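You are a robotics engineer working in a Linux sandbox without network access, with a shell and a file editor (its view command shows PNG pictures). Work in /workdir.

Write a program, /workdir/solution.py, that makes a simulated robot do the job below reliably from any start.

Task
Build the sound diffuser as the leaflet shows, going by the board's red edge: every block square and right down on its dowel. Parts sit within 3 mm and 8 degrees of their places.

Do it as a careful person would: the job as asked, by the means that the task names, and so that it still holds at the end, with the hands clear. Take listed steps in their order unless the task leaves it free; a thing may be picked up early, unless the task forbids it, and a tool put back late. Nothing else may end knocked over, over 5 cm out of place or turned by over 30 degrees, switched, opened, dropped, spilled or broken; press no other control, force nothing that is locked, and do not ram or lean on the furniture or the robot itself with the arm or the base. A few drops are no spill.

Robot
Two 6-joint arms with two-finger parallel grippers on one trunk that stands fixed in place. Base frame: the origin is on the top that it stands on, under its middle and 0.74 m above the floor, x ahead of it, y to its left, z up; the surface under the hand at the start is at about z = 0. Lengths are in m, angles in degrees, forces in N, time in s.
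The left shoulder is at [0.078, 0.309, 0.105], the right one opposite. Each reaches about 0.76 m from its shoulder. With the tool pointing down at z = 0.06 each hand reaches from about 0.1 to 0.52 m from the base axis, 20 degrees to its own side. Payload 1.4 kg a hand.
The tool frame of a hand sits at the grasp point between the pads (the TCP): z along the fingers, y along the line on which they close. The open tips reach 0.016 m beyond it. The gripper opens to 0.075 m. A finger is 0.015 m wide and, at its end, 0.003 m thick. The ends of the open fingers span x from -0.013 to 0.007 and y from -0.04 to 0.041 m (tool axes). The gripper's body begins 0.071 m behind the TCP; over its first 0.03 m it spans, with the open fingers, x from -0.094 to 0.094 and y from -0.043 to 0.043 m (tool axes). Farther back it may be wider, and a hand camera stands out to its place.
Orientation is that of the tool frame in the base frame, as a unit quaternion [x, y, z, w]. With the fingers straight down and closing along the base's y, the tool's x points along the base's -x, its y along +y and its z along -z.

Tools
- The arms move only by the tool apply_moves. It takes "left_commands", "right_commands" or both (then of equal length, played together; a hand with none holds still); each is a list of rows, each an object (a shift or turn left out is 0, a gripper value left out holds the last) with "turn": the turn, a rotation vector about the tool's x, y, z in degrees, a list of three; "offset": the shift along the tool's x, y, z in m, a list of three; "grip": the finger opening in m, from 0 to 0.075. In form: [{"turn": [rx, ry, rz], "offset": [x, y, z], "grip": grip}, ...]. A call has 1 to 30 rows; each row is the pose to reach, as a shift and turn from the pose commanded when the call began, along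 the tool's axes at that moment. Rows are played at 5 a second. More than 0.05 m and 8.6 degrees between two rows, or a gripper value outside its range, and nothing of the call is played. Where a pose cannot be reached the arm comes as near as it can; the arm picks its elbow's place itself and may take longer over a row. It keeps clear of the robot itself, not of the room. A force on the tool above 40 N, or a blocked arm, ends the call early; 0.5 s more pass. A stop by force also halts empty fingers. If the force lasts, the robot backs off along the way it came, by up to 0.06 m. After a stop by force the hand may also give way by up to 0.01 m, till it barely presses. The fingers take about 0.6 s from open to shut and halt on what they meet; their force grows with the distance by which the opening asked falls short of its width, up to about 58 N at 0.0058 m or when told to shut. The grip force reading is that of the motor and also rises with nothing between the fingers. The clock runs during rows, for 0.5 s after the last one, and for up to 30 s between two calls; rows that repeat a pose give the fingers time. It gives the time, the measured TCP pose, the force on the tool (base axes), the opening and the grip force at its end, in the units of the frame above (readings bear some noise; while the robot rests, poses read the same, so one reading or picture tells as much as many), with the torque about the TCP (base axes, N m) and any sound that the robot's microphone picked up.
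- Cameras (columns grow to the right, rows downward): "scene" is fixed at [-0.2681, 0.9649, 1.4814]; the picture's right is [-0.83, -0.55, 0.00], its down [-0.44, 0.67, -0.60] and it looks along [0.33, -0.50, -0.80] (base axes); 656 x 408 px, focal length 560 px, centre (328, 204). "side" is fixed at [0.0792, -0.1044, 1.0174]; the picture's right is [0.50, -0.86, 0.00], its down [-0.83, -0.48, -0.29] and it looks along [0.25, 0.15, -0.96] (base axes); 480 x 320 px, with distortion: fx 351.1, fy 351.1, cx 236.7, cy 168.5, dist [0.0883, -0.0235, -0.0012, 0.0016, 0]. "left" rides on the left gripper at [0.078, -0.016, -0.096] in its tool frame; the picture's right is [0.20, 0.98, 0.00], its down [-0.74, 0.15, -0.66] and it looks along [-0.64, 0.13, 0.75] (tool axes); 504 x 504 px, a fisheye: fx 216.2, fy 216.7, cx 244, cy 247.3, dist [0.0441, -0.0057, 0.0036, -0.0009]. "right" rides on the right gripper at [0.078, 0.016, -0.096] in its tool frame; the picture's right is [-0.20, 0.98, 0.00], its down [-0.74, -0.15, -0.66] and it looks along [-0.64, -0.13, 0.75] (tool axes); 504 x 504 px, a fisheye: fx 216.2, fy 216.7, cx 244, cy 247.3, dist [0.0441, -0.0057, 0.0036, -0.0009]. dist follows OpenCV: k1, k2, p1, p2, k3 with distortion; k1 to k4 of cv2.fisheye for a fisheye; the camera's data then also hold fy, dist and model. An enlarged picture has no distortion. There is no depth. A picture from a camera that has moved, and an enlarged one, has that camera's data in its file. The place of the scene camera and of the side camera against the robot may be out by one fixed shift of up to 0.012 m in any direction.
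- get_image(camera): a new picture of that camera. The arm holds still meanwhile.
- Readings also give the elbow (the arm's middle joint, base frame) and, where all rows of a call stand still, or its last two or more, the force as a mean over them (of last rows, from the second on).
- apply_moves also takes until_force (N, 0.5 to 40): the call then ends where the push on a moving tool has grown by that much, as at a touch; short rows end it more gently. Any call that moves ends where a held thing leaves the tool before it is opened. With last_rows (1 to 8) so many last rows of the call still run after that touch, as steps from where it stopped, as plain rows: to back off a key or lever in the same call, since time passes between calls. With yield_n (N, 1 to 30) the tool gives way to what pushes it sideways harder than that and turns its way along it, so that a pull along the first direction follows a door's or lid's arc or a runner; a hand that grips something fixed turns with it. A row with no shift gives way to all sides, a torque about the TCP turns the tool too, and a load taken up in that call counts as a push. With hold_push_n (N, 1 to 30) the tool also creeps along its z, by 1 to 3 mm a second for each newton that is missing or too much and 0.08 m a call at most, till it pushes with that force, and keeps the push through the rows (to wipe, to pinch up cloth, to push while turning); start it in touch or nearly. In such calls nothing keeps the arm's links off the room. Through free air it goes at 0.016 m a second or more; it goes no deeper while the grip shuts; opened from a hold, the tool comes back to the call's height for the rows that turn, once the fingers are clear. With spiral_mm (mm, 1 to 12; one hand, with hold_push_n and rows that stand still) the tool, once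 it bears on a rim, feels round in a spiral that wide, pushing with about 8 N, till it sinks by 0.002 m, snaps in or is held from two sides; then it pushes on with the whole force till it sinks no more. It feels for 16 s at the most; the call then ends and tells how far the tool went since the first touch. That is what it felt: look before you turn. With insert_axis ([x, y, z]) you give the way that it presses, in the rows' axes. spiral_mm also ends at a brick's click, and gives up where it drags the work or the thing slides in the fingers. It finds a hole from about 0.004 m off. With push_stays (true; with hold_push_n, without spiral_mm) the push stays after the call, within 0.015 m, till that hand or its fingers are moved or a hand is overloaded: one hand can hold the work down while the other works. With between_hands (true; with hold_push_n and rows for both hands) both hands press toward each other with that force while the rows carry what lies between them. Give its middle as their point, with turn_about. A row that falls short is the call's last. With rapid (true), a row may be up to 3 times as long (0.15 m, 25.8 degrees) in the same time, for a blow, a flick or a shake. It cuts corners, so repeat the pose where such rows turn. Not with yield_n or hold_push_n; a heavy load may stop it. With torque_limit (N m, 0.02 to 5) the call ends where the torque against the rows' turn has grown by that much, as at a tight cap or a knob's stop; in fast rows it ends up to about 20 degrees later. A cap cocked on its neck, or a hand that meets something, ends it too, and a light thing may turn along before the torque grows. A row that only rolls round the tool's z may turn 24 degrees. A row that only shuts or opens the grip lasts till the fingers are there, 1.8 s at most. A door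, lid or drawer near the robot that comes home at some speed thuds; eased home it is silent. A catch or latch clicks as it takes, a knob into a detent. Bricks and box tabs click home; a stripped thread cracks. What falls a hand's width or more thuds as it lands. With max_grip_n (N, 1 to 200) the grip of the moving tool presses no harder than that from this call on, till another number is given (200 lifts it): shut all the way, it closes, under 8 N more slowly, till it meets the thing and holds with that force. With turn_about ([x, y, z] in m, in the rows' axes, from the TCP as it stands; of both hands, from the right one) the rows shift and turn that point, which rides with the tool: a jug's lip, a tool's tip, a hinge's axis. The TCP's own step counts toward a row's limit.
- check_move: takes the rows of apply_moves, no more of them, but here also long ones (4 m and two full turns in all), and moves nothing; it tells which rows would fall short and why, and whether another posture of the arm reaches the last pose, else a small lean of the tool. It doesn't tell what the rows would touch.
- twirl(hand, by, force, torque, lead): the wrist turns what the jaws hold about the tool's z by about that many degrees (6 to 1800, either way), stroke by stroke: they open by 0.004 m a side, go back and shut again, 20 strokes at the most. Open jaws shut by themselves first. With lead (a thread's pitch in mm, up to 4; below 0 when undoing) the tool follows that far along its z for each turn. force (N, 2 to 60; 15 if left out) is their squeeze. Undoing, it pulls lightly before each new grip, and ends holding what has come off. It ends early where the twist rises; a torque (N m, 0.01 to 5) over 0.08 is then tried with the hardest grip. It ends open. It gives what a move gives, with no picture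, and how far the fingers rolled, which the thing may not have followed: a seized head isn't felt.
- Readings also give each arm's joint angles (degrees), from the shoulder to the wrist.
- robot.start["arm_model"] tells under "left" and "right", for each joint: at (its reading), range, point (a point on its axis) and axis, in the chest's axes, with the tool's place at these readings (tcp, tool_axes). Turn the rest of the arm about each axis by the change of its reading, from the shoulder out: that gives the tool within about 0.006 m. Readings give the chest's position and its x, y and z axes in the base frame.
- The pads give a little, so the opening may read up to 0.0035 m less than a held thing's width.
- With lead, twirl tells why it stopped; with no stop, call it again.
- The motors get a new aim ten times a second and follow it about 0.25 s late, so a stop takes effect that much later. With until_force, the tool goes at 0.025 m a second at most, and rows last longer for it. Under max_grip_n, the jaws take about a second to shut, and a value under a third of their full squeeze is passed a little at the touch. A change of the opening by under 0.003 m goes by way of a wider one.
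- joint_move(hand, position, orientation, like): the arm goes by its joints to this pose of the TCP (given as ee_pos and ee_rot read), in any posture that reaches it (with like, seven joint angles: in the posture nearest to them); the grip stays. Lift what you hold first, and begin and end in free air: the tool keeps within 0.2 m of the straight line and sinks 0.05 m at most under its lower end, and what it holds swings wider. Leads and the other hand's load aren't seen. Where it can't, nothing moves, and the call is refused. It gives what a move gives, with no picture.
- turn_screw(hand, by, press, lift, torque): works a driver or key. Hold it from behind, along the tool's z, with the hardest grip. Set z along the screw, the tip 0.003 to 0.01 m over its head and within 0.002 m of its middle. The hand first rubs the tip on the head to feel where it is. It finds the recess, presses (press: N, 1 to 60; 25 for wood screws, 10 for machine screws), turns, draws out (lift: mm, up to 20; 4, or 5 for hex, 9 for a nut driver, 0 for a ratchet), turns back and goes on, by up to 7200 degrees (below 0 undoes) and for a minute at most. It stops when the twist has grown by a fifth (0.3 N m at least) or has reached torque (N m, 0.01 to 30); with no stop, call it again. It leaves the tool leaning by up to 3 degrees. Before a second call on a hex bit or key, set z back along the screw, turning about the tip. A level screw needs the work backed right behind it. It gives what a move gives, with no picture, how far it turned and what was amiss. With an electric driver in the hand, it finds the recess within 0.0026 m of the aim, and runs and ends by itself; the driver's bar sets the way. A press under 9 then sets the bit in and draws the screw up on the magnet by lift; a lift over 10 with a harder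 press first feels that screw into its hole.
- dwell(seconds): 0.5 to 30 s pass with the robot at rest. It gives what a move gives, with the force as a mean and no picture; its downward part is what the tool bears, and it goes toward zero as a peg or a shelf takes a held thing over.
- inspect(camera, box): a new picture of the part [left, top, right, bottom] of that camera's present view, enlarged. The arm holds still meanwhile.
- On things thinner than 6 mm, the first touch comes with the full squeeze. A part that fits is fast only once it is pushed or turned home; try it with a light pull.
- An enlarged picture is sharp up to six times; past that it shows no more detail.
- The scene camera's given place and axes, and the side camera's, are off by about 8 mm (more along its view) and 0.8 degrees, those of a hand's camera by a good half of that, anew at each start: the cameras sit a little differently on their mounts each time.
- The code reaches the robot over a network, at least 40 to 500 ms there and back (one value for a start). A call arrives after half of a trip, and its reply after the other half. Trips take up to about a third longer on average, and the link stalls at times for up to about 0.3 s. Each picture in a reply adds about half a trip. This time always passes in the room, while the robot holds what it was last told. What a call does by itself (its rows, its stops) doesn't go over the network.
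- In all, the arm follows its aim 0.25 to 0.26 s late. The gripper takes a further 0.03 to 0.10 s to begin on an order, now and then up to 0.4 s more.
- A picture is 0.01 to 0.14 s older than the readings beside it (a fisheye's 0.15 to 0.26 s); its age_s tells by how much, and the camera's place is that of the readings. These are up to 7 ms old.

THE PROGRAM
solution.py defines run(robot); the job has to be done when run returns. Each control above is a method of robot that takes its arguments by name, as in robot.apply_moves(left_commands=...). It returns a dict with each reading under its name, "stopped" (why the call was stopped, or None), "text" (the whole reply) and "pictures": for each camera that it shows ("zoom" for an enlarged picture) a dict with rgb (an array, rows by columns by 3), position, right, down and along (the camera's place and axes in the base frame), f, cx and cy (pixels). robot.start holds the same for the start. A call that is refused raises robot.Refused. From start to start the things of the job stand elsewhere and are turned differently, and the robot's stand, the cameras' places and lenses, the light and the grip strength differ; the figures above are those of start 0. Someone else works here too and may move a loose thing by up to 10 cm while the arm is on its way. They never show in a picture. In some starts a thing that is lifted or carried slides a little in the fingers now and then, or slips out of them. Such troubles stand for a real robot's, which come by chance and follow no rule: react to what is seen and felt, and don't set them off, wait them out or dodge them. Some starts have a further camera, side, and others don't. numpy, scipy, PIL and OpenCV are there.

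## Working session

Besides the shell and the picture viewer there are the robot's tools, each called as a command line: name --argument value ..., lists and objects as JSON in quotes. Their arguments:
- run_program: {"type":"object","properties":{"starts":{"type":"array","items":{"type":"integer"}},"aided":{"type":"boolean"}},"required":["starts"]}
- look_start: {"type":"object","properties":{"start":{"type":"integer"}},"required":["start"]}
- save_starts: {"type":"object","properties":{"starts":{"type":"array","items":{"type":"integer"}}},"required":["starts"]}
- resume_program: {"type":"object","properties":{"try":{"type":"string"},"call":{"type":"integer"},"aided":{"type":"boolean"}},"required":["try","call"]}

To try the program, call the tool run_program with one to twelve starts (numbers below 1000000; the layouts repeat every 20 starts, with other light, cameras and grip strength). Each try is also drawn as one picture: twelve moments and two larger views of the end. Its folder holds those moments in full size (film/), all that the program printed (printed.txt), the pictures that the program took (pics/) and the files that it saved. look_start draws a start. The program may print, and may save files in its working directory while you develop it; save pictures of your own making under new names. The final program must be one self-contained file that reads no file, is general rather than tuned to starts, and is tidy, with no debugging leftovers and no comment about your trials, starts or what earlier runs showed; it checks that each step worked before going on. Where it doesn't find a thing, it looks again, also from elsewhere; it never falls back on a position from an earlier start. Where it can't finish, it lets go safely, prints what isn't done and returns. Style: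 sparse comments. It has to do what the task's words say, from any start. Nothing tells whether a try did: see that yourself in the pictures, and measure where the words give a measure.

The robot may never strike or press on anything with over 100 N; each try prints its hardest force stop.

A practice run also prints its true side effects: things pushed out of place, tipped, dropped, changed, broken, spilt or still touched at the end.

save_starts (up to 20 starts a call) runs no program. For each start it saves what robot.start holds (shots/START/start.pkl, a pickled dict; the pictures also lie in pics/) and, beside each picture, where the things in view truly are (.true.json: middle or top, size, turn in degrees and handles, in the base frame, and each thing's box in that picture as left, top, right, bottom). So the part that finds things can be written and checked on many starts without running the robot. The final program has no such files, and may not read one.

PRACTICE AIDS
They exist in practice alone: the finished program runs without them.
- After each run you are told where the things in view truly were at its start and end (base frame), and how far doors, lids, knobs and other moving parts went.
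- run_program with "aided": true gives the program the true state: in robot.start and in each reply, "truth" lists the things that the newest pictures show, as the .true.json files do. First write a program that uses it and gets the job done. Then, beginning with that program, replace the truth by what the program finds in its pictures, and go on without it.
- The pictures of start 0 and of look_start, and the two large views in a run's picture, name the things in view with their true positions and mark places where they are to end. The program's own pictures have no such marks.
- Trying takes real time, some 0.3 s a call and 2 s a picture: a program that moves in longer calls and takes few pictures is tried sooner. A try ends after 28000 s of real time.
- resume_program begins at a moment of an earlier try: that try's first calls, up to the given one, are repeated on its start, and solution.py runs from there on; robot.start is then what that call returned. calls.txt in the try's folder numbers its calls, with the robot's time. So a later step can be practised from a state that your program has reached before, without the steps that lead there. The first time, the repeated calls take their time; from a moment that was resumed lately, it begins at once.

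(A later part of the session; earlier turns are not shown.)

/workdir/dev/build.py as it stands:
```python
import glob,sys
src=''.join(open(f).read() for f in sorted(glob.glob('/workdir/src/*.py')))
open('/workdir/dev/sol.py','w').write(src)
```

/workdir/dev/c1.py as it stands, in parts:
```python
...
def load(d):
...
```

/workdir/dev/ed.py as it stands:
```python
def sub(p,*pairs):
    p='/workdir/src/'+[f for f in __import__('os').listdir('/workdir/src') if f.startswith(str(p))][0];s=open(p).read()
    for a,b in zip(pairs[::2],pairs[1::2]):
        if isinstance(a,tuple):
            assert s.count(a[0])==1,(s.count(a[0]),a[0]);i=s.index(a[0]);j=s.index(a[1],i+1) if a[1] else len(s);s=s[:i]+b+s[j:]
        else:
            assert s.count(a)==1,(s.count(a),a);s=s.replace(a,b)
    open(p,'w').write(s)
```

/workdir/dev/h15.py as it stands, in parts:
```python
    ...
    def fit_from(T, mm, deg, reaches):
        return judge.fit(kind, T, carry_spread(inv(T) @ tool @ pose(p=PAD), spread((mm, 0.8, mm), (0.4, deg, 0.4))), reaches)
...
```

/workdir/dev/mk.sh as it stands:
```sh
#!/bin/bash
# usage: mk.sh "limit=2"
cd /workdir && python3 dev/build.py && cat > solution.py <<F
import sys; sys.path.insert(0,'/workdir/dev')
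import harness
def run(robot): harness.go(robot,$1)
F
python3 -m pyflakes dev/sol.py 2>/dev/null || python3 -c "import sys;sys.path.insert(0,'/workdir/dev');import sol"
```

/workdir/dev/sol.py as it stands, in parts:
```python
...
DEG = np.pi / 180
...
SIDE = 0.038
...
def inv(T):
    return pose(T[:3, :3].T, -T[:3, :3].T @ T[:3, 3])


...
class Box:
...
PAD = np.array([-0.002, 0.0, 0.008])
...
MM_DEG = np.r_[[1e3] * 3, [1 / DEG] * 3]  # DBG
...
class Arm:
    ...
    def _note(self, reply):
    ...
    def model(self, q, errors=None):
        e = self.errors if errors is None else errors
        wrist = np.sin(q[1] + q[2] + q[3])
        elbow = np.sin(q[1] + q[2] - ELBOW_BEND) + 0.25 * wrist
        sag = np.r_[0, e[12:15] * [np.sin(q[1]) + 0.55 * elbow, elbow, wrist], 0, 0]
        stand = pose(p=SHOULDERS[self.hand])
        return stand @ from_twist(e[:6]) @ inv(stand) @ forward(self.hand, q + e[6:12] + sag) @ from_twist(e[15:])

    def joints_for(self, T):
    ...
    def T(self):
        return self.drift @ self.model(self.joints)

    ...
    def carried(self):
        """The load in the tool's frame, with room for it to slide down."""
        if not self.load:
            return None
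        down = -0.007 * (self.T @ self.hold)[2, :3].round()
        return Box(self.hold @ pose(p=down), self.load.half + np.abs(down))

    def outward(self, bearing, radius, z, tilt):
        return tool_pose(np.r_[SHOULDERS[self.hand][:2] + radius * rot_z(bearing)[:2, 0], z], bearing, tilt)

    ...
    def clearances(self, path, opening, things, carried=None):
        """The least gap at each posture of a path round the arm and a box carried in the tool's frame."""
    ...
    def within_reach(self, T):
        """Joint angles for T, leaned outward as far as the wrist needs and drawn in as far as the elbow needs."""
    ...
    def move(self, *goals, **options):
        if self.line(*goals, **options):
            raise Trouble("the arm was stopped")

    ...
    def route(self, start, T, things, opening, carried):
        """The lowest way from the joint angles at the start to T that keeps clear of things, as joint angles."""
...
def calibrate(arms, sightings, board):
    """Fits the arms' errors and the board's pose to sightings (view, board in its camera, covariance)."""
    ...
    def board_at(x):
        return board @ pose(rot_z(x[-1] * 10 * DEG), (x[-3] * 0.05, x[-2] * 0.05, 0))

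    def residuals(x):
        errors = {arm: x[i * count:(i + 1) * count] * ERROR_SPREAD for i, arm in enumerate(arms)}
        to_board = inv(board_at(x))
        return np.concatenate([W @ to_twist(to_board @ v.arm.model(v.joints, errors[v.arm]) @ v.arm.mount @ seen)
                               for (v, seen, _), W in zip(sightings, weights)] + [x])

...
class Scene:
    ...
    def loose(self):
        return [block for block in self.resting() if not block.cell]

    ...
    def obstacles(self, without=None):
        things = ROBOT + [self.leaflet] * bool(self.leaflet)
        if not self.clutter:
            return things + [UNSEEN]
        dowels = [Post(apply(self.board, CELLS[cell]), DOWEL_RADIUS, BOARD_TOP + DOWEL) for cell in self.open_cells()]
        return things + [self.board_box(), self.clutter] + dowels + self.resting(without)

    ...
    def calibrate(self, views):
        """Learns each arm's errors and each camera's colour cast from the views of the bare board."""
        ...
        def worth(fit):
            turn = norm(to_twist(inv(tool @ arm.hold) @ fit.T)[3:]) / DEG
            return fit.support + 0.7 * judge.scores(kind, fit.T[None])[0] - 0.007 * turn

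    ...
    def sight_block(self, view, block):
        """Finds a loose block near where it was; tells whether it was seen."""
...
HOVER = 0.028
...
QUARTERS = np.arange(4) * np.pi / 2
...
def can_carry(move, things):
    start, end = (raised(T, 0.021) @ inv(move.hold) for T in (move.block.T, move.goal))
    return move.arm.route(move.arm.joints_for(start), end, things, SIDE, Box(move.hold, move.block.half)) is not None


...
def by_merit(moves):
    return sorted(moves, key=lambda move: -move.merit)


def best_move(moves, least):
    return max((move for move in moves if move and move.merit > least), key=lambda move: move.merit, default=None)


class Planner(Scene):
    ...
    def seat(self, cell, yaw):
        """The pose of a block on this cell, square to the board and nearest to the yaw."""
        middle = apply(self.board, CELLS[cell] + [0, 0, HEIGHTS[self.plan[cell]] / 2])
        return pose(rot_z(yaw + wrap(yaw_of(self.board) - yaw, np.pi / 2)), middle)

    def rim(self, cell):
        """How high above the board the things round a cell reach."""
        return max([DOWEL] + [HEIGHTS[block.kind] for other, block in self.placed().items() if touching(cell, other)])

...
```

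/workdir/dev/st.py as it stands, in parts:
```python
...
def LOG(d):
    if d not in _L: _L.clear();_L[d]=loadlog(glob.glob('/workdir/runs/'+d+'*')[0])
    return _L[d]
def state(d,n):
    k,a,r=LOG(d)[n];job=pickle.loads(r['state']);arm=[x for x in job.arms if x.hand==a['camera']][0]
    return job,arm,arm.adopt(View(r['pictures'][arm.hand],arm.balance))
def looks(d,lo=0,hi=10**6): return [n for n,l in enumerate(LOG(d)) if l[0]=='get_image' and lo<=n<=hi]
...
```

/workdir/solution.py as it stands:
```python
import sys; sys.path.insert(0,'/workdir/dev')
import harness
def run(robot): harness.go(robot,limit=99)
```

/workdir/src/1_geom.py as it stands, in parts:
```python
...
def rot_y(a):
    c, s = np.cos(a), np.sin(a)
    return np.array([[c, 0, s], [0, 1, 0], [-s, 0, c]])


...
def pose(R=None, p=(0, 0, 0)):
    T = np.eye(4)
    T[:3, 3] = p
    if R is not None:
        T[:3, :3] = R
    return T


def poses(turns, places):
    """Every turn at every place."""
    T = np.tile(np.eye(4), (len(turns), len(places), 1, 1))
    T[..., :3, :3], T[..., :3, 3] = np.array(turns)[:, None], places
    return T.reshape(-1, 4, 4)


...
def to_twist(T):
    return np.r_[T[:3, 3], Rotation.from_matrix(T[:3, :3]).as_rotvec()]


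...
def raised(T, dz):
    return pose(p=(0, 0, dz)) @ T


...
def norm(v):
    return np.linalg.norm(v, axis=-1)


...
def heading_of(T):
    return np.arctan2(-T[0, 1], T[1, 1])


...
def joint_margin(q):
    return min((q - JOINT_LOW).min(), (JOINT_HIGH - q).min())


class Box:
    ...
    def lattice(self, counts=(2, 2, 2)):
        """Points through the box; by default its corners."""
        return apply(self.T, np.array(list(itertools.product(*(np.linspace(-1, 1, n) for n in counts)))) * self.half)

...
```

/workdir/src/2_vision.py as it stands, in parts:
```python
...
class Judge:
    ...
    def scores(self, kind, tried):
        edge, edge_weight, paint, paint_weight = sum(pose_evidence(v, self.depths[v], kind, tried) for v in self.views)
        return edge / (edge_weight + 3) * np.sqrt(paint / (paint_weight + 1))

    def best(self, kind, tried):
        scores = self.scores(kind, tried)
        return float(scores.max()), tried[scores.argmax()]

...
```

```bash
cd /workdir/dev && python3 - <<'EOF'
from ed import sub
sub(4,("        def worth(fit):\n            turn","        if fit.support > 0.6:\n            arm.hold"),
'''        def worth(other):
            slide = to_twist(pose(p=-PAD) @ inv(tool) @ other.T @ inv(arm.hold) @ pose(p=PAD)) * MM_DEG
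            edges = 0.5 + (other.support - 0.5) * other.count / max(other.count, first.count, 1)
            return (edges + 0.4 * judge.scores(kind, other.T[None])[0]
                    - 0.003 * norm(slide[:3]) - 0.12 * np.tanh(norm(slide[3:]) / 6))

        fit = first = fit_from(tool @ arm.hold, 1.2, 0.3, (5, 3, 2))
        print("    load %.2f/%d" % (fit.support, fit.count), (fit.twist * MM_DEG).round(1))  # DBG
        if worth(first) < 1.07 or abs(first.twist[3:]).max() > 0.7 * DEG or norm(first.twist[:3]) > 0.003:
            shifts, ranked = Box(pose(p=PAD), (0.016, 0, 0.02)).lattice((17, 1, 21)), [(1, tool @ arm.hold)]
            for turn in np.arange(-36, 37, 3) * DEG:
                ranked.append(judge.best(kind, tool @ poses([rot_y(turn)], shifts) @ pose(p=-PAD) @ arm.hold))
            fit = max([first] + [fit_from(T, 3, 3, reaches) for _, T in sorted(ranked, key=lambda r: -r[0])[:10]
                                 for reaches in ((6, 3, 2), (3, 2))], key=worth)
            print("    load again %.2f/%d %.2f" % (fit.support, fit.count, worth(fit) - worth(first)), (to_twist(inv(tool @ arm.hold) @ fit.T) * MM_DEG).round(1))  # DBG
''')
EOF
cd /workdir && grep -n "MM_DEG" src/*.py | grep -v DBG; dev/mk.sh "limit=99"; cd dev; time python3 h14.py | cut -c1-170
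```

```text
src/4_scene.py:315:            slide = to_twist(pose(p=-PAD) @ inv(tool) @ other.T @ inv(arm.hold) @ pose(p=PAD)) * MM_DEG
625 mean [-0.6  0.1 -0.1] rms [1.01, 0.57, 0.56] not ok 0
('016_start35', 95) [74.   1.   0.  20.  -0.3  0.8 -0.5  3.   0.2  1. ]
('016_start58', 64) [293.    1.    0.   20.   -0.3  -0.2  -0.2   3.    0.4   1. ]
('016_start58', 353) [321.    1.    3.   38.    0.1  -0.3  -0.4   0.    2.4   1. ]
('018_start49', 88) [376.    1.    0.   20.   -1.1   0.9  -0.4   3.    0.5   1. ]
('018_start49', 138) [382.    2.    0.   20.   -2.2  -0.7   0.    0.    0.2   1. ]
('018_start49', 257) [396.    2.    2.   42.   -7.5  -0.1  -3.9  25.    0.5   1. ]
('018_start49', 270) [400.    6.    2.   37.   -2.7  -0.3   0.2  20.   19.7   1. ]
('018_start49', 325) [403.    9.    2.   38.   -1.5  -0.2  -0.2   4.    7.1   1. ]
('018_start78', 344) [530.    2.    3.   37.   -0.7  -0.1   5.4   1.    0.4   1. ]
('022_start107', 89) [578.    2.    0.   20.   -2.3   0.3   0.5   0.    0.4   1. ]
('022_start107', 223) [594.    2.    2.   38.   -3.2  -0.1  -0.2   0.    0.8   1. ]
('022_start107', 231) [596.    4.    2.   41.   -3.8  -0.2   0.9   0.    2.3   1. ]
('022_start108', 129) [623.    1.    0.   20.   -2.6  -0.1   0.3   0.    0.4   1. ]
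('022_start108', 161) [627.    1.    1.   20.   -3.    0.6   0.8   1.    0.2   1. ]
('022_start108', 164) [628.    2.    1.   20.   -2.4  -0.   -0.7   1.    0.4   1. ]
('022_start108', 230) [636.    2.    2.   20.   -2.2   0.8   0.2   0.    0.3   1. ]
('022_start108', 329) [647.    2.    3.   30.   -2.9   0.4  -0.1   1.    0.6   1. ]
('022_start60', 220) [712.    2.    2.   42.   -2.1   0.6  -1.3   4.    0.5   1. ]
('022_start60', 225) [713.    3.    2.   42.   -1.2  -0.1  -1.    3.    0.1   1. ]
('022_start60', 229) [714.    4.    2.   42.   -1.5   0.2   0.    3.    0.3   1. ]
('022_start60', 311) [723.    1.    3.   38.   -0.7   0.7  -1.7   0.    2.5   1. ]
('022_start60', 314) [724.    2.    3.   41.    0.8   0.2   0.6   3.    0.5   1. ]
('022_start65', 232) [753.    3.    2.   42.   -0.8   0.2   0.9   3.    0.5   1. ]
real	1m8.107s
user	2m5.095s
sys	0m8.334s
```

```bash
cd /workdir && cat src/3_arm.py
```

```text
# ---------------------------------------------------------------- an arm

MOUNTS = {"left": from_twist([0.07802, -0.01605, -0.0966, -0.59965, -0.48779, 1.30351]),
          "right": from_twist([0.07861, 0.01613, -0.09601, -0.51498, -0.63231, 1.68968])}
# A finger's outline as its hand's camera sees it; y counts from the pad.
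FINGER_BACK = np.array([[3.7, 26.9, -56.2], [4.8, 7.0, -10.6], [4.4, 2.5, 16.0]]) * 1e-3
FINGER_FRONT = np.array([[4.4, 0.0, 16.0], [-5.4, -0.4, 15.5], [-18.6, -0.2, 1.7], [-56.0, 2.3, -39.6]]) * 1e-3
# Balls (x, y, z, radius) that cover a finger and the rest of the hand.
FINGER_BALLS = np.array([[-5, 1, 14, 2], [3, 1, 14, 2], [2, 3, 2, 3], [2, 4, -10, 4], [-12, 2, 5, 3], [-20, 4, -5, 5],
                         [-2, 6, -22, 7], [-2, 10, -36, 9], [-30, 6, -20, 8], [-4, 16, -54, 12], [-45, 8, -38, 10],
                         [-28, 14, -48, 12], [-64, 12, -52, 12], [-84, 12, -56, 12]]) * 1e-3
HAND_BALLS = np.array([[-5, -40, -78, 16], [-5, 40, -78, 16], [-5, 0, -78, 16], [-80, -40, -74, 16], [-80, 0, -70, 16],
                       [-80, 40, -74, 16], [-44, 0, -100, 36], [-44, 0, -160, 36], [-105, 0, -166, 42]]) * 1e-3
# Spread of the arm's errors: its stand, joint zeros, sag at three joints, and the hand's seat.
ERROR_SPREAD = np.r_[[0.004] * 3, [0.9 * DEG] * 3, [1.5 * DEG] * 6, [1.0 * DEG] * 3, [0.002] * 3, [0.7 * DEG] * 3]
CAMERA_SPREAD = spread(1.2, 0.35)
PAD = np.array([-0.002, 0.0, 0.008])
WIDE_OPEN = 0.075
MM_DEG = np.r_[[1e3] * 3, [1 / DEG] * 3]  # DBG


def grip_width(block, hold):
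    return 2 * block.half[np.abs(hold[1, :3]).argmax()]


class Trouble(Exception):
    """A step did not work."""


# The last three come of pictures that show too little to compute with.
FAILURES = (Trouble, ValueError, IndexError, cv2.error)


class Arm:
    """Poses are true ones, in the room, unless they are called read or commanded."""

    def __init__(self, robot, hand):
        self.robot, self.hand = robot, hand
        self.mount = MOUNTS[hand]
        self.errors = np.zeros(len(ERROR_SPREAD))
        self.drift = np.eye(4)
        self.balance = np.ones(3)
        self.load = self.hold = None
        self.friction = 2.0
        self._note(robot.start)
        self.commanded = self.read

    def call(self, control, **arguments):
        try:
            return control(**arguments)
        except self.robot.Refused as refusal:
            raise Trouble(f"the robot refused ({refusal})") from None

    def _note(self, reply):
        j = np.array(reply[self.hand + "_joint angles"]) * DEG
        s = -1 if self.hand == "left" else 1
        by_joints = forward(self.hand, [s * j[0], j[1], j[3], j[4], s * (j[5] - np.pi / 2), s * j[6]])
        by_pose = pose(Rotation.from_quat(reply[self.hand + "_ee_rot"]).as_matrix())
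        self.read = pose(blend(by_joints, by_pose, 0.5)[:3, :3], reply[self.hand + "_ee_pos"])
        self.opening = reply[self.hand + "_gripper_width"]
        self.force = np.array(reply[self.hand + "_force"])

    def model(self, q, errors=None):
        e = self.errors if errors is None else errors
        wrist = np.sin(q[1] + q[2] + q[3])
        elbow = np.sin(q[1] + q[2] - ELBOW_BEND) + 0.25 * wrist
        sag = np.r_[0, e[12:15] * [np.sin(q[1]) + 0.55 * elbow, elbow, wrist], 0, 0]
        stand = pose(p=SHOULDERS[self.hand])
        return stand @ from_twist(e[:6]) @ inv(stand) @ forward(self.hand, q + e[6:12] + sag) @ from_twist(e[15:])

    def joints_for(self, T):
        read = T = inv(self.drift) @ T
        for _ in range(3):
            q = inverse(self.hand, read)
            if q[2] < 0:
                return q
            read = read @ inv(self.model(q)) @ T
        return inverse(self.hand, read)

    @property
    def joints(self):
        return inverse(self.hand, self.read)

    @property
    def T(self):
        return self.drift @ self.model(self.joints)

    def holds(self):
        return abs(self.opening - grip_width(self.load, self.hold) + 0.001) < 0.004

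    def carried(self):
        """The load in the tool's frame, with room for it to slide down."""
        if not self.load:
            return None
        down = -0.007 * (self.T @ self.hold)[2, :3].round()
        return Box(self.hold @ pose(p=down), self.load.half + np.abs(down))

    def outward(self, bearing, radius, z, tilt):
        return tool_pose(np.r_[SHOULDERS[self.hand][:2] + radius * rot_z(bearing)[:2, 0], z], bearing, tilt)

    def bearing(self, point):
        d = point - SHOULDERS[self.hand]
        return np.arctan2(d[1], d[0])

    def clearances(self, path, opening, things, carried=None):
        """The least gap at each posture of a path round the arm and a box carried in the tool's frame."""
        finger = np.vstack([FINGER_BALLS + [0, width / 2, 0, 0] for width in {opening, min(opening, SIDE)}])
        camera = apply(self.mount, [0, 0, -0.01])
        balls = [finger, finger * [1, -1, 1, 1], HAND_BALLS, [[*camera, 0.02], [*camera * [0.5, 0.6, 1.08], 0.012]]]
        balls = np.vstack(balls + ([np.c_[carried.lattice((3, 3, 3)), np.zeros(27)]] if carried else []))
        hand = np.array([apply(self.model(q), balls[:, :3]) for q in path])
        points = np.concatenate([hand, [link_points(self.hand, q) for q in path]], 1)
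        gaps = np.min([points[..., 2]] + [thing.distance(points) for thing in things], 0)
        gaps -= np.r_[balls[:, 3], np.full(points.shape[1] - len(balls), 0.04)]
        # The robot keeps clear of its own shoulder by its readings.
        as_read = np.array([apply(forward(self.hand, q), balls[:, :3]) for q in path])
        own = Post(SHOULDERS[self.hand], 0.069, 0.155).distance(as_read) - balls[:, 3]
        return np.minimum(gaps.min(1), own.min(1))

    def within_reach(self, T):
        """Joint angles for T, leaned outward as far as the wrist needs and drawn in as far as the elbow needs."""
        for _ in range(30):
            q = self.joints_for(T)
            if joint_margin(q) > 1.5 * DEG:
                return q
            ahead, side, _ = rot_z(q[0]).T
            if q[2] < JOINT_LOW[2] + 1.5 * DEG:
                T = pose(p=-0.005 * ahead) @ T
            else:
                T = pose(Rotation.from_rotvec(-2 * DEG * side).as_matrix() @ T[:3, :3], T[:3, 3])
        return None

    def play(self, reads, grip=None, free=True, **options):
        """Commands these poses one after another and tells why the move was stopped, if it was."""
        reads = in_steps([self.commanded] + reads, 0.045, 8.2 * DEG)
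        for first in range(0, len(reads), 30):
            rows = []
            for T in reads[first:first + 30]:
                v = to_twist(inv(self.commanded) @ T)
                rows.append({"offset": v[:3].tolist(), "turn": (v[3:] / DEG).tolist()})
                if grip is not None:
                    rows[-1]["grip"] = float(grip)
            reply = self.call(self.robot.apply_moves, **{self.hand + "_commands": rows}, **options)
            self._note(reply)
            if reply["stopped"]:
                print("    STOP", self.hand, reply["stopped"])  # DBG
                self.commanded = self.read
                return reply["stopped"]
            self.commanded = T
            if free:
                # Rows count from the last command, so this makes the next ones take up part of the lag.
                self.commanded = blend(T, self.read, 0.6)
                self.friction += 0.1 * (norm(self.force) - self.friction)
        return None

    def read_for(self, T):
        q = self.joints_for(T)
        if joint_margin(q) < 0:
            raise Trouble("a pose is out of reach")
        return forward(self.hand, q)

    def line(self, *goals, step=0.02, **options):
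        reads = in_steps([self.commanded, *map(self.read_for, goals)], step, 5 * DEG)
        return self.play(reads, **options)

    def move(self, *goals, **options):
        if self.line(*goals, **options):
            raise Trouble("the arm was stopped")

    def feel(self, goal, step, force=8):
        """A straight move that ends at a touch."""
        # The joints' friction shows as a force, and turns round with the motion.
        force += 2 * max(self.friction, min(norm(self.force), 5))
        return self.line(goal, step=step, free=False, until_force=float(min(force, 30)))

    def grip(self, opening, **options):
        return self.play([self.commanded], grip=opening, free=False, **options)

    def settle(self, T, point=(0, 0, 0), tolerance=0.0005, tries=3):
        """Goes to T again and again till the given point of the tool is there."""
        for _ in range(tries):
            now = self.T
            miss = (apply(now, point) - apply(T, point)) * [1, 1, 0.3]
            if norm(miss) < tolerance and norm(to_twist(inv(now) @ T)[3:]) < 0.8 * DEG:
                break
            self.move(T)

    def rise(self, height, **options):
        """Goes straight up, and leans outward only where the wrist needs it."""
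        path = [self.within_reach(raised(self.T, dz)) for dz in np.linspace(0, height, int(height / 0.012) + 2)[1:]]
        return self.play([forward(self.hand, q) for q in itertools.takewhile(lambda q: q is not None, path)], **options)

    def route(self, start, T, things, opening, carried):
        """The lowest way from the joint angles at the start to T that keeps clear of things, as joint angles."""
        goal = self.joints_for(T)
        if joint_margin(goal) < 0:
            return None
        ends, best = (self.model(start), T), (np.inf, None)
        low = min(E[2, 3] for E in ends)
        for height in np.arange(low, max(0.3, low + 0.1), 0.02):
            vias = [self.within_reach(raised(E, height - E[2, 3])) for E in ends if height > E[2, 3] + 0.002]
            if any(q is None for q in vias):
                continue
            stops = [start, *vias, goal]
            path = np.vstack([np.linspace(a, b, int(np.abs(a - b).max() / (2 * DEG)) + 2)
                              for a, b in zip(stops, stops[1:])])
            gaps = self.clearances(path, opening, things, carried)
            gone = np.r_[0, np.cumsum(np.abs(np.diff(path, axis=0)).max(1))]
            wanted = np.minimum(0.018, np.minimum(gaps[0] + 0.05 * gone, gaps[-1] + 0.05 * (gone[-1] - gone)) - 0.003)
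            if (gaps >= wanted).all():
                return path
            risk = np.exp(-gaps / 0.003).sum()
            if risk < best[0] and gaps.min() > min(gaps[0], gaps[-1], 0.004) - 0.003:
                best = (risk, path)
        return best[1]

    def travel(self, T, things, grip=None):
        self.drift = np.eye(4)
        path = self.route(inverse(self.hand, self.commanded), T, things, max(self.opening, grip or 0), self.carried())
        if path is None:
            raise Trouble("there is no clear way")
        reads = [self.commanded] + [forward(self.hand, q) for q in path[1:]]
        steps = np.array([to_twist(inv(a) @ b) for a, b in zip(reads, reads[1:])])
        cost = np.r_[0, np.cumsum(np.maximum(norm(steps[:, :3]) / 0.032, norm(steps[:, 3:]) / (7.5 * DEG)) + 1e-6)]
        pace = np.r_[0.4, np.ones(int(cost[-1])), 0.6, 0.25]
        at = np.interp(np.cumsum(pace) / pace.sum() * cost[-1], cost, np.arange(len(reads)))
        rows = [blend(reads[int(t)], reads[int(t) + 1], t % 1) for t in at[:-1]]
        if self.play(rows + reads[-1:] * 2, grip):
            raise Trouble("the arm was stopped on its way")

    def look(self):
        reply = self.call(self.robot.get_image, camera=self.hand)
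        return self.adopt(View(reply["pictures"][self.hand], self.balance))

    def zoom(self, box):
        reply = self.call(self.robot.inspect, camera=self.hand, box=[int(b) for b in box])
        return self.adopt(View(reply["pictures"]["zoom"], self.balance))

    def adopt(self, view):
        view.arm, view.opening, view.joints = self, self.opening, self.joints
        self.locate(view)
        return view

    def locate(self, view):
        """Sets the pose of a view from this hand, and masks the hand out of it."""
        view.T = self.mount
        view.unmasked = view.__dict__.get("unmasked", view.free)
        hand = np.zeros(view.free.shape, np.uint8)
        for side in (-1, 1):
            finger = (np.vstack([FINGER_BACK, FINGER_FRONT]) + [0, view.opening / 2, 0]) * [1, side, 1]
            root = np.vstack([finger[[0, 6]], finger[[0, 6]] - [0, 0, 0.03]])
            for part in (finger[1:6], np.vstack([finger[[1, 5]], root])):
                cv2.fillConvexPoly(hand, view.outline(part), 1)
        body = Box(pose(p=(-0.044, 0, -0.13)), (0.052, 0.07, 0.078))
        cv2.fillConvexPoly(hand, view.outline(body.lattice()), 1)
        margin = 31 if self.mount is MOUNTS[self.hand] else 7
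        view.free = view.unmasked * (1 - cv2.dilate(hand, np.ones((margin, margin))))
        view.T = self.drift @ self.model(view.joints) @ self.mount

    def find_fingers(self, views):
        """Learns how the camera sits on the hand from the fingers' outline in the mean of its pictures."""
        first = views[0]
        view = View({"rgb": np.mean([v.rgb for v in views], 0), "f": first.focal[0], "fy": first.focal[1],
                     "cx": first.centre[0] + 0.5, "cy": first.centre[1] + 0.5, "model": first.lens, "dist": first.dist,
                     **dict(zip(("right", "down", "along", "position"), MOUNTS[self.hand][:3].T))})

        def marks(view, T):
            found = []
            for side, (chain, inward) in itertools.product((-1, 1), ((FINGER_BACK, -1), (FINGER_FRONT, 1))):
                points = (chain + [0, first.opening / 2, 0]) * [1, side, 1]
                found += [edge_marks(view, T, a, b, (0, side * inward, 0), SHORT) for a, b in zip(points, points[1:])]
            return np.vstack(found)

        cov = carry_spread(view.T, spread(4, 0.3))
        fit = max((Fit([view], marks, np.eye(4), cov, (reach, reach / 2, 4, 2)) for reach in (30, 20, 10)),
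                  key=lambda f: f.support)
        print("  fingers", self.hand, round(fit.support, 2), (fit.twist[:3] * 1e3).round(1))  # DBG
        if fit.support > 0.6:
            self.mount = inv(fit.T) @ view.T
        return fit.support > 0.6


def calibrate(arms, sightings, board):
    """Fits the arms' errors and the board's pose to sightings (view, board in its camera, covariance)."""
    count = len(ERROR_SPREAD)
    weights = [np.linalg.cholesky(np.linalg.inv(cov + carry_spread(inv(seen), spread(0.5, 0.15)))).T
               for _, seen, cov in sightings]

    def board_at(x):
        return board @ pose(rot_z(x[-1] * 10 * DEG), (x[-3] * 0.05, x[-2] * 0.05, 0))

    def residuals(x):
        errors = {arm: x[i * count:(i + 1) * count] * ERROR_SPREAD for i, arm in enumerate(arms)}
        to_board = inv(board_at(x))
        return np.concatenate([W @ to_twist(to_board @ v.arm.model(v.joints, errors[v.arm]) @ v.arm.mount @ seen)
                               for (v, seen, _), W in zip(sightings, weights)] + [x])

    x = np.r_[np.concatenate([arm.errors / ERROR_SPREAD for arm in arms]), 0, 0, 0]
    for loss in ("soft_l1", "cauchy"):
        result = least_squares(residuals, x, loss=loss, f_scale=2.5, max_nfev=15, ftol=1e-3)
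        x = result.x
    for i, arm in enumerate(arms):
        arm.errors = x[i * count:(i + 1) * count] * ERROR_SPREAD
    return board_at(x), norm(result.fun[:6 * len(sightings)].reshape(-1, 6))
```

```bash
cd /workdir/dev && python3 - <<'EOF'
from ed import sub
sub(4,"@ pose(p=PAD)) * MM_DEG\n","@ pose(p=PAD))\n","- 0.003 * norm(slide[:3]) - 0.12 * np.tanh(norm(slide[3:]) / 6))","- 3 * norm(slide[:3]) - 0.12 * np.tanh(norm(slide[3:]) / (6 * DEG)))",
"self.board, residuals = calibrate(","self.board = calibrate(",", residuals.max().round(1))  # DBG",")  # DBG")
sub(3,'''        result = least_squares(residuals, x, loss=loss, f_scale=2.5, max_nfev=15, ftol=1e-3)
        x = result.x
''','''        x = least_squares(residuals, x, loss=loss, f_scale=2.5, max_nfev=15, ftol=1e-3).x
''',"return board_at(x), norm(result.fun[:6 * len(sightings)].reshape(-1, 6))","return board_at(x)")
EOF
grep -n -B12 -A22 "no clear way" ../runs/022_start108/dbg.txt | cut -c1-160; cat st.py; cat tr.py
```

```text
207-    load 0.98/65 [-0.2 -0.   0.4 -0.  -0.1  0. ]
208-    dowel    [-0.8  0.4 18.7] [-0.1 -0.2 -0. ] [ 1.7 -0.3  0.8]
209-    STOP left stopped in row 7 (left hand): the force on the tool changed by as much as was asked; the commanded pose now lies on the row's line, as far alo
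210-    touch    [ 0.2  0.4 -0.4] [-0.2 -0.2  0.2] [-1.1 -1.1  0.8]
211-    home     [ 0.2  0.4 -1.1] [-0.1  0.   0.1] [ 1.2  0.7 13.4]
212-    board 0.92/463 [ 0.6 -0.1  0.1 -0.  -0.  -0.1]
213-    placed 0.97/79 [ 0.1  0.2  0.1 -0.1 -0.2  0.3]
214-left long [0.374 0.669 0.044] 86 21 (2, 1) 2 20 merit 0.46 friction 2.6 call 252
215-    block 0.52 0.98/46 [-1.8 -0.6  3.4]
216-    hole 1 -0.02 0.63 0.14
217-    doubt -1.29
218-    gripped 0.0371 [-0.6 -0.3 -0.3  0.   0.   0.1]
219:  TROUBLE Trouble('there is no clear way') call 258
220-    load 0.89/71 [ 0.4  0.7 -1.3 -0.4 -0.3 -0. ]
221-    STOP left stopped in row 8 (left hand): the force on the tool changed by as much as was asked; the commanded pose now lies on the row's line, as far alo
222-    down [-0.7 -0.9  3.4] [-1.5 -2.9  0. ]
223-left long [0.269 0.619 0.046] 57 20 (2, 1) 2 20 merit 0.99 friction 3.3 call 268
224-    block 0.61 0.98/57 [-0.7  1.3 -0.6]
225-    hole 1 -0.0 0.65 0.15
226-    doubt -1.44
227-    gripped 0.0371 [-0.7  0.2 -0.2 -0.  -0.2 -0.1]
228-    board 0.95/514 [ 0.7  0.7 -0.2  0.1 -0.1 -0.2]
229-    load 0.79/70 [ 0.5 -1.8 -2.8 -0.2  0.2 -0. ]
230-    load again 0.95/72 0.30 [ 0.4 -1.4 -3.3 -2.4  0.  -0. ]
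231-    hover    [  1.9   1.5 104.9] [-2.2 -0.3  0.5] [2.  1.3 0.7]
232-    rim      [-0.8 -0.2 84.5] [-0.  -0.3 -0. ] [1.2 0.9 1.1]
233-    between  [-0.4  1.2 19.8] [0.2 0.1 0. ] [ 0.7 -1.2  0.9]
234-    board 0.92/583 [-1.2 -0.6  0.3 -0.1  0.   0.3]
235-    load 0.94/40 [-0.3  0.9  0.4  0.1  0.   0.1]
236-    dowel    [-0.7 -0.4 19.9] [ 0.2  0.1 -0.2] [ 0.7 -1.2  0.9]
237-    STOP left stopped in row 7 (left hand): the force on the tool changed by as much as was asked; the commanded pose now lies on the row's line, as far alo
238-    touch    [ 0.4  0.1 -0.3] [ 0.1  0.3 -0.1] [-2.2 -1.8  0.4]
239-    home     [ 0.1 -0.3 -1.2] [-0.2  0.1 -0.3] [ 0.  -0.5 17. ]
240-    board 0.94/550 [ 0.6 -0.1  0.2 -0.   0.1 -0.2]
241-    placed 0.98/50 [ 0.2 -0.2 -0.4 -0.1  0.   0.5]
import sys; sys.path.insert(0,'/workdir/dev')
from sol import *
import sol,pickle,glob,time
from rec import loadlog
np.set_printoptions(precision=1,suppress=True,linewidth=200)
_L={}
def LOG(d):
    if d not in _L: _L.clear();_L[d]=loadlog(glob.glob('/workdir/runs/'+d+'*')[0])
    return _L[d]
def state(d,n):
    k,a,r=LOG(d)[n];job=pickle.loads(r['state']);arm=[x for x in job.arms if x.hand==a['camera']][0]
    return job,arm,arm.adopt(View(r['pictures'][arm.hand],arm.balance))
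def looks(d,lo=0,hi=10**6): return [n for n,l in enumerate(LOG(d)) if l[0]=='get_image' and lo<=n<=hi]
def draw(view,sets,box=(110,20,390,300),z=1.6,gain=1.4):
    l,t,r,b=box
    im=cv2.resize(np.clip(view.rgb[t:b,l:r,::-1]*gain,0,255).astype(np.uint8),None,fx=z,fy=z,interpolation=cv2.INTER_CUBIC)
    for m,c in zip(sets,((0,255,255),(255,0,255),(255,255,0),(0,0,255),(255,255,255))):
        for u in view.project(m[:,:3]): cv2.circle(im,tuple((((u-[l,t]+.5)*z-.5)*8).astype(int)),5,c,-1,cv2.LINE_AA,3)
    return im[::-1,::-1]
def save(ims,cols=3):
    ims=list(ims)+[0*ims[0]]*(-len(ims)%cols if len(ims)>cols else 0)
    cv2.imwrite('/workdir/v/m.png',np.vstack([np.hstack(ims[i:i+cols]) for i in range(0,len(ims),cols)]))
from st import *
d=sys.argv[1];lo,hi=map(int,sys.argv[2:4]);prev=None
for n,(k,a,r) in enumerate(LOG(d)):
    tr=r.get('truth')
    if lo<=n<=hi:
        h='right' if 'right_commands' in a or a.get('camera')=='right' else 'left'
        if h+'_ee_pos' in r: print(n,h[0],len(a.get(h+'_commands',[])),r['t'],(np.array(r[h+'_ee_pos'])*1e3).round(),r[h+'_gripper_width'],r[h+'_finger_force'],r[h+'_force'],(r['stopped'] or '')[:70],[l for l in r['text'].split('\n') if 'thud' in l or 'heard' in l] or '')
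        else: print(n,k,[(t['name'][:5],t['centre'],t['yaw']) for t in tr or [] if prev is not None and not any(norm(np.subtract(t['centre'],p))<.0015 for p in prev)])
    if tr: prev=(prev or [])+[t['centre'] for t in tr]
```

```bash
cd /workdir && dev/mk.sh "limit=99"; cd dev; python3 - <<'EOF'
from st import *
d='022_start108';n=looks(d,250,258)[0];print(n)
job,arm,view=state(d,n)
b=min(job.loose(),key=lambda b:norm(b.middle-[.374,.669,.044]))
job.sight_block(view,b)
L=LOG(d)
for k in range(n,259): print(k,L[k][0],L[k][2].get('left_ee_pos'),L[k][2].get('left_gripper_width'))
arm._note(L[257][2]);arm.load=b;arm.hold=inv(arm.T)@b.T
arm._note(L[258][2]);arm.commanded=arm.read
print(arm.joints/DEG,joint_margin(arm.joints)/DEG)
cell=(2,1)
for yaw in QUARTERS:
    T=raised(job.seat(cell,yaw),job.rim(cell)+HOVER)@inv(arm.hold)
    if abs(heading_of(T))<.5: break
q=arm.within_reach(T);print(q/DEG)
things=job.obstacles()
print(arm.route(arm.joints,arm.model(q),things,arm.opening,arm.carried()) is not None)
print(arm.clearances([arm.joints,q],arm.opening,things,arm.carried())*1e3)
for dz in np.arange(0,.15,.01):
    qq=arm.within_reach(raised(arm.T,dz));print(round(dz,2),qq/DEG,[(type(t).__name__,round(float(g)*1e3,1)) for t in things for g in arm.clearances([qq],arm.opening,[t],arm.carried()) if g<.006][:4])
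EOF
```

```text
252
    block 0.49 0.94/29 [-1.4  2.2 -0.9]
252 get_image None None
253 apply_moves [0.38, 0.6733, 0.126] 0.0562
254 get_image None None
255 apply_moves [0.3795, 0.6741, 0.1141] 0.0562
256 apply_moves [0.3793, 0.6746, 0.0858] 0.0562
257 apply_moves [0.38, 0.6746, 0.0867] 0.0371
258 apply_moves [0.3805, 0.6751, 0.1069] 0.0371
[ 47.9  44.5  46.8  70.4 -13.5 -35.7] 16.835085858051492
[  6.4 -19.4 100.5  77.2   0.8   4.9]
False
[ 9.9 14.5]
0.0 [ 47.9  44.5  46.8  70.4 -13.5 -35.7] []
0.01 [ 47.9  45.4  42.8  73.5 -13.5 -35.7] []
0.02 [ 47.8  46.8  38.1  76.9 -13.5 -35.8] []
0.03 [ 47.8  48.8  32.   81.  -13.5 -35.8] []
0.04 [ 47.8  45.5  35.6  80.7 -13.5 -35.8] []
0.05 [ 47.8  45.1  33.8  82.9 -13.5 -35.8] []
0.06 [ 47.8  45.   31.6  85.3 -13.5 -35.8] []
0.07 [ 47.7  42.2  34.1  85.6 -13.5 -35.9] []
0.08 [ 47.7  39.7  35.9  86.2 -13.5 -35.9] []
0.09 [ 47.7  35.7  40.4  83.7 -13.5 -35.9] [('Block', 5.7)]
0.1 [ 47.7  33.8  41.1  84.9 -13.5 -35.9] [('Block', -0.2)]
0.11 [ 47.6  32.   41.4  86.4 -13.5 -35.9] []
0.12 [ 47.6  27.1  47.   83.7 -13.5 -35.9] []
0.13 [ 47.6  25.7  46.5  85.6 -13.5 -36. ] []
0.14 [ 47.5  21.5  50.6  83.8 -13.5 -36. ] []
```

```bash
cd /workdir/dev && cat plansim.py; cat g12.py | head -60
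```

```text
from st import *
import json,io,contextlib
sol.LIMIT=99
class Kin:
    Refused=type('R',(Exception,),{})
    def __init__(s,st):
        s.start=st;s.n=0;s.t=0;s.T={h:pose(Rotation.from_quat(st[h+'_ee_rot']).as_matrix(),st[h+'_ee_pos']) for h in SHOULDERS};s.w={h:.075 for h in SHOULDERS};s.mingap=1
    def apply_moves(s,**k):
        s.n+=1;h='left' if 'left_commands' in k else 'right';T0=P=s.T[h];a=[a for a in s.job.arms if a.hand==h][0]
        assert 0<len(k[h+'_commands'])<=30
        for r in k[h+'_commands']:
            T=T0@from_twist(np.r_[r['offset'],np.array(r['turn'])*DEG]);v=to_twist(inv(P)@T);P=T;s.t+=.2
            if norm(v[:3])>.05 or norm(v[3:])>8.6*DEG: raise s.Refused('long row %s'%(v*MM_DEG))
            if 'grip' in r: s.w[h]=max(r['grip'],getattr(s,'width',.038)-.001)
            q=inverse(h,T);assert joint_margin(q)>-.02,q/DEG
            if a.load is None: s.mingap=min(s.mingap,a.clearances([q],s.w[h],[o for o in s.job.obstacles() if not(isinstance(o,Block) and o.distance(apply(T,PAD))<0.001)])[0])
        s.T[h]=T;s.t+=.7;q=inverse(h,T)/DEG;g=-1 if h=='left' else 1
        return {'stopped':None,h+'_ee_pos':T[:3,3],h+'_ee_rot':Rotation.from_matrix(T[:3,:3]).as_quat(),h+'_gripper_width':s.w[h],h+'_force':[0,0,0],h+'_joint angles':[g*q[0],q[1],0,q[2],q[3],90+g*q[4],g*q[5]]}
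class V: pass
class J(Job):
    def survey(s):
        for a in s.arms: a.look=lambda a=a:None;a.move(tool_pose(np.r_[a.T[:2,3],0.175],0,14*DEG));s.park(a)
    sight_block=sight_load=sight_board=check_seat=lambda *a:True
    forget_absent=find_hole=inspect_board=lambda *a:[]
    def recover(s): raise RuntimeError('trouble')
    def perform(s,m): s.moves.append(m);m.arm.robot.width=grip_width(m.block,m.hold);Job.perform(s,m)
def make(i):
    st=pickle.load(open('/workdir/shots/%d/start.pkl'%i,'rb'));tr={}
    tr=max((json.load(open(f)) for f in glob.glob('/workdir/shots/%d/pics/*.true.json'%i)),key=lambda t:len(str(t)))
    if isinstance(tr,dict): tr=[v for v in tr.values() if isinstance(v,list)][0]
    j=J(Kin(st));j.moves=[];B=[t for t in tr if 'board' in t['name']][0];j.board=pose(rot_z(B['yaw']*DEG),np.array(B['centre'])*[1,1,0])
    j.plan={(c,r):'KOGW'.index(['KGOWKG','WKGKWO','OWKGOW'][r][c]) for c,r in CELLS}
    j.blocks=[Block(NAMES.index(t['name'].split()[0]),pose(rot_z(t['yaw']*DEG),t['centre'])) for t in tr if 'block' in t['name']]
    rims=[]
    for sgn in(1,-1):
        P=np.array([b.middle for b in j.blocks if (b.middle[1]-j.board[1,3])*sgn>0]);c=np.median(P,0)
        if sgn<0: c[0]=np.median([b.middle[0]+(.074,0,0,-.074)[b.kind] for b in j.blocks if b.middle[1]<j.board[1,3]]);c[1]=np.sort(P[:,1])[2:4].mean()
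        for dy in((-.074,) if sgn>0 else(0,-.074)): j.blocks.append(Block(3,pose(p=(c[0]+.074,c[1]+dy,.0565))))
        rims+=[[c[0]+x,c[1]+y,.005] for t in np.arange(-.115,.115,.004) for x,y in((t,-.115),(t,.115),(-.115,t),(.115,t))]
    j.clutter=Cloud(np.array(rims))
    x=max(.47,j.board_box().lattice()[:,0].max()+.015)
    j.leaflet=Box(pose(rot_y(30*DEG),(x,j.board[1,3]-.03,0))@pose(p=(.03,0,.15)),(.036,.23,.17))
    if min(b.gap([j.leaflet]) for b in j.blocks)<.03: j.leaflet.T[0,3]+=.04
    return j
if __name__=='__main__':
  for i in map(int,sys.argv[1:]) if sys.argv[1:] else range(20):
    j=make(i);o=io.StringIO();t0=time.time();e=''
    try:
        with contextlib.redirect_stdout(o): j.survey();j.build()
    except RuntimeError: e=[l for l in o.getvalue().split('\n') if 'TROUB' in l or l[:4] in('left','righ')][-2:]
    r=j.arms[0].robot
    print(i,len(j.blocks),len(j.placed()),''.join((m.arm.hand[0] if m.cell else m.arm.hand[0].upper()) for m in j.moves),''.join('%d'%(m.grip.depth*100) for m in j.moves),'min merit %.2f gap %.1f'%(min([m.merit for m in j.moves]+[1]),r.mingap*1e3),r.n,round(r.t),'cpu',round(time.time()-t0),e)
from plansim import *
import copy
def rec(s): s.let_go()
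J.recover=rec
for i in map(int,sys.argv[1:]):
  rng=np.random.default_rng(i);j0=make(i)
  with contextlib.redirect_stdout(io.StringIO()): j0.survey()
  for stage in sorted(rng.choice(18,5,replace=False)):
    sol.LIMIT=stage
    if stage>len(j0.placed()):
        with contextlib.redirect_stdout(io.StringIO()): j0.build()
    j=copy.deepcopy(j0);j.moves=[]
    b=j.choose().block;th=j.obstacles(b);p0=b.middle.copy()
    for _ in range(1000):
        how=rng.choice([0,90,90,90,180] if b.kind<2 else [90]);R=rot_z(rng.uniform(0,7))@rot_y(how*DEG)
        n=set_down(b.kind,R,np.r_[p0[:2]+rng.normal(0,.05,2)+rng.uniform(0,.5)*(j.board[:2,3]-p0[:2]),.003])
        if n.gap([t for t in th if t is not j.clutter])>0: break
    b.T=n.T;sol.LIMIT=stage+1;t0=time.time();e=''
    try:
        with contextlib.redirect_stdout(io.StringIO()) as o: j.build()
    except Trouble as t: e='FAIL '+str(t)
    print(i,stage,NAMES[b.kind],how,(n.middle*1e3).round(),' '.join('%s%s%.2f'%(m.arm.hand[0],'' if m.block is b else '*',m.merit) for m in j.moves[:12]),round(time.time()-t0),[l[18:50] for l in o.getvalue().split('\n') if 'TROUB' in l][:3],e,flush=True)
```

```bash
cd /workdir/dev && python3 - <<'EOF'
from ed import sub
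sub(3,('    def carried(self):','    def outward('),'''    def carried(self):
        return self.load and carried_box(self.T @ self.hold, self.load.half, self.hold)

''','''class Trouble(Exception):''','''def carried_box(T, half, hold):
    """A block held at T as a box in the tool's frame, with room for it to slide down."""
    down = -0.007 * T[2, :3].round()
    return Box(hold @ pose(p=down), half + np.abs(down))


class Trouble(Exception):''')
sub(5,('def can_carry(','def set_down'),'''def can_carry(move, things, above=0.021):
    start, end = (T @ inv(move.hold) for T in (raised(move.block.T, 0.021), raised(move.goal, above)))
    box = carried_box(move.block.T, move.block.half, move.hold)
    return move.arm.route(move.arm.joints_for(start), end, things, SIDE, box) is not None


''','''goal=T @ move.hold, cell=cell))
        return best_move(moves, 0)''','''goal=T @ move.hold, cell=cell))
        return next((move for move in by_merit(moves)[:8] if can_carry(move, things, self.rim(move.cell) + HOVER)), None)''')
sub(5,'''    return move.arm.route(move.arm.joints_for(start), end, things, SIDE, box) is not None''','''    return move.arm.route(move.arm.joints_for(start), end, things, SIDE, box) is not None''')
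EOF
python3 - <<'EOF'
from ed import sub
sub(5,('def can_carry(','def set_down'),'''def can_carry(move, things, above=0.021):
    arm, box = move.arm, carried_box(move.block.T, move.block.half, move.hold)
    start, end = (arm.within_reach(T @ inv(move.hold)) for T in (raised(move.block.T, 0.021), raised(move.goal, above)))
    return start is not None and end is not None and arm.route(start, arm.model(end), things, SIDE, box) is not None


''','''        return next((move for move in by_merit(moves)[:8] if can_carry(move, things, self.rim(move.cell) + HOVER)), None)''',
'''        clear = (move for move in by_merit(moves)[:8] if can_carry(move, things, self.rim(move.cell) + HOVER))
        return next(clear, None)''')
EOF
cd /workdir; dev/mk.sh "limit=99"; cd dev; (timeout 560 python3 plansim.py 0 1 2 3 4 5 6 7 8 9 > /tmp/a.txt 2>&1 & timeout 560 python3 plansim.py 10 11 12 13 14 15 16 17 18 19 > /tmp/b.txt 2>&1; wait); cat /tmp/a.txt /tmp/b.txt
```

```text
0 18 18 rllllrlllrrllrrrll 222222222212122122 min merit 0.63 gap -1.0 209 406 cpu 21 
1 18 18 rllllrlllrlllrllll 222222222221122221 min merit 0.59 gap -1.0 210 419 cpu 21 
2 18 18 rllllrlllrrllrrlll 222222222222122211 min merit 0.63 gap -1.0 210 420 cpu 22 
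3 18 18 rllllrllRlrrllrrllRl 22222222122221222212 min merit 0.65 gap -1.0 231 465 cpu 28 
4 18 18 rrllLlrrllrrllrrlll 2222122222122122212 min merit 0.51 gap -1.0 220 436 cpu 28 
5 18 18 rllllrlllrlllrlllRl 2222222222211222211 min merit 0.55 gap -1.0 220 438 cpu 25 
6 18 18 rllllrrllrlllrrrll 222222222222122122 min merit 0.63 gap -1.0 209 406 cpu 21 
7 18 18 rllllrlllrlllrrlll 222222222222122221 min merit 0.53 gap -1.0 209 415 cpu 22 
8 18 18 llllllllllllLllllll 2222222222211122211 min merit 0.32 gap -1.0 212 405 cpu 46 
9 18 18 rlllLlrrllrrllrrrll 2222122222222122121 min merit 0.49 gap -1.0 219 434 cpu 28 
10 18 18 rllllrrllrrllrrlll 222222222222122122 min merit 0.45 gap -1.0 209 410 cpu 23 
11 18 18 rllllrlllrlllrrlll 222222222222122221 min merit 0.50 gap -1.0 209 415 cpu 21 
12 18 18 rrlllrrllrrllrrrll 222222222222222121 min merit 0.64 gap -1.0 209 413 cpu 22 
13 18 18 rllllrlllrlllrrlll 222222222221122211 min merit 0.47 gap -1.0 209 414 cpu 23 
14 18 18 rllllrlllrrllrllRlRl 22222222221212221211 min merit 0.56 gap -1.0 231 456 cpu 27 
15 18 18 rlllLllrllrrllrrlll 2222122222222122211 min merit 0.54 gap -1.0 221 451 cpu 34 
16 18 18 rllllrrllrrllrrrll 222222222222222221 min merit 0.65 gap -1.0 209 414 cpu 22 
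17 18 18 lllllrrllrlllrrrll 222222222222122122 min merit 0.63 gap -1.0 208 411 cpu 22 
18 18 18 rllllrlllrlllrrrll 222222122221222111 min merit 0.31 gap -1.0 212 425 cpu 51 
19 18 18 rllllrrllrlllrrrll 222222222221122122 min merit 0.64 gap -1.0 209 408 cpu 21 
```

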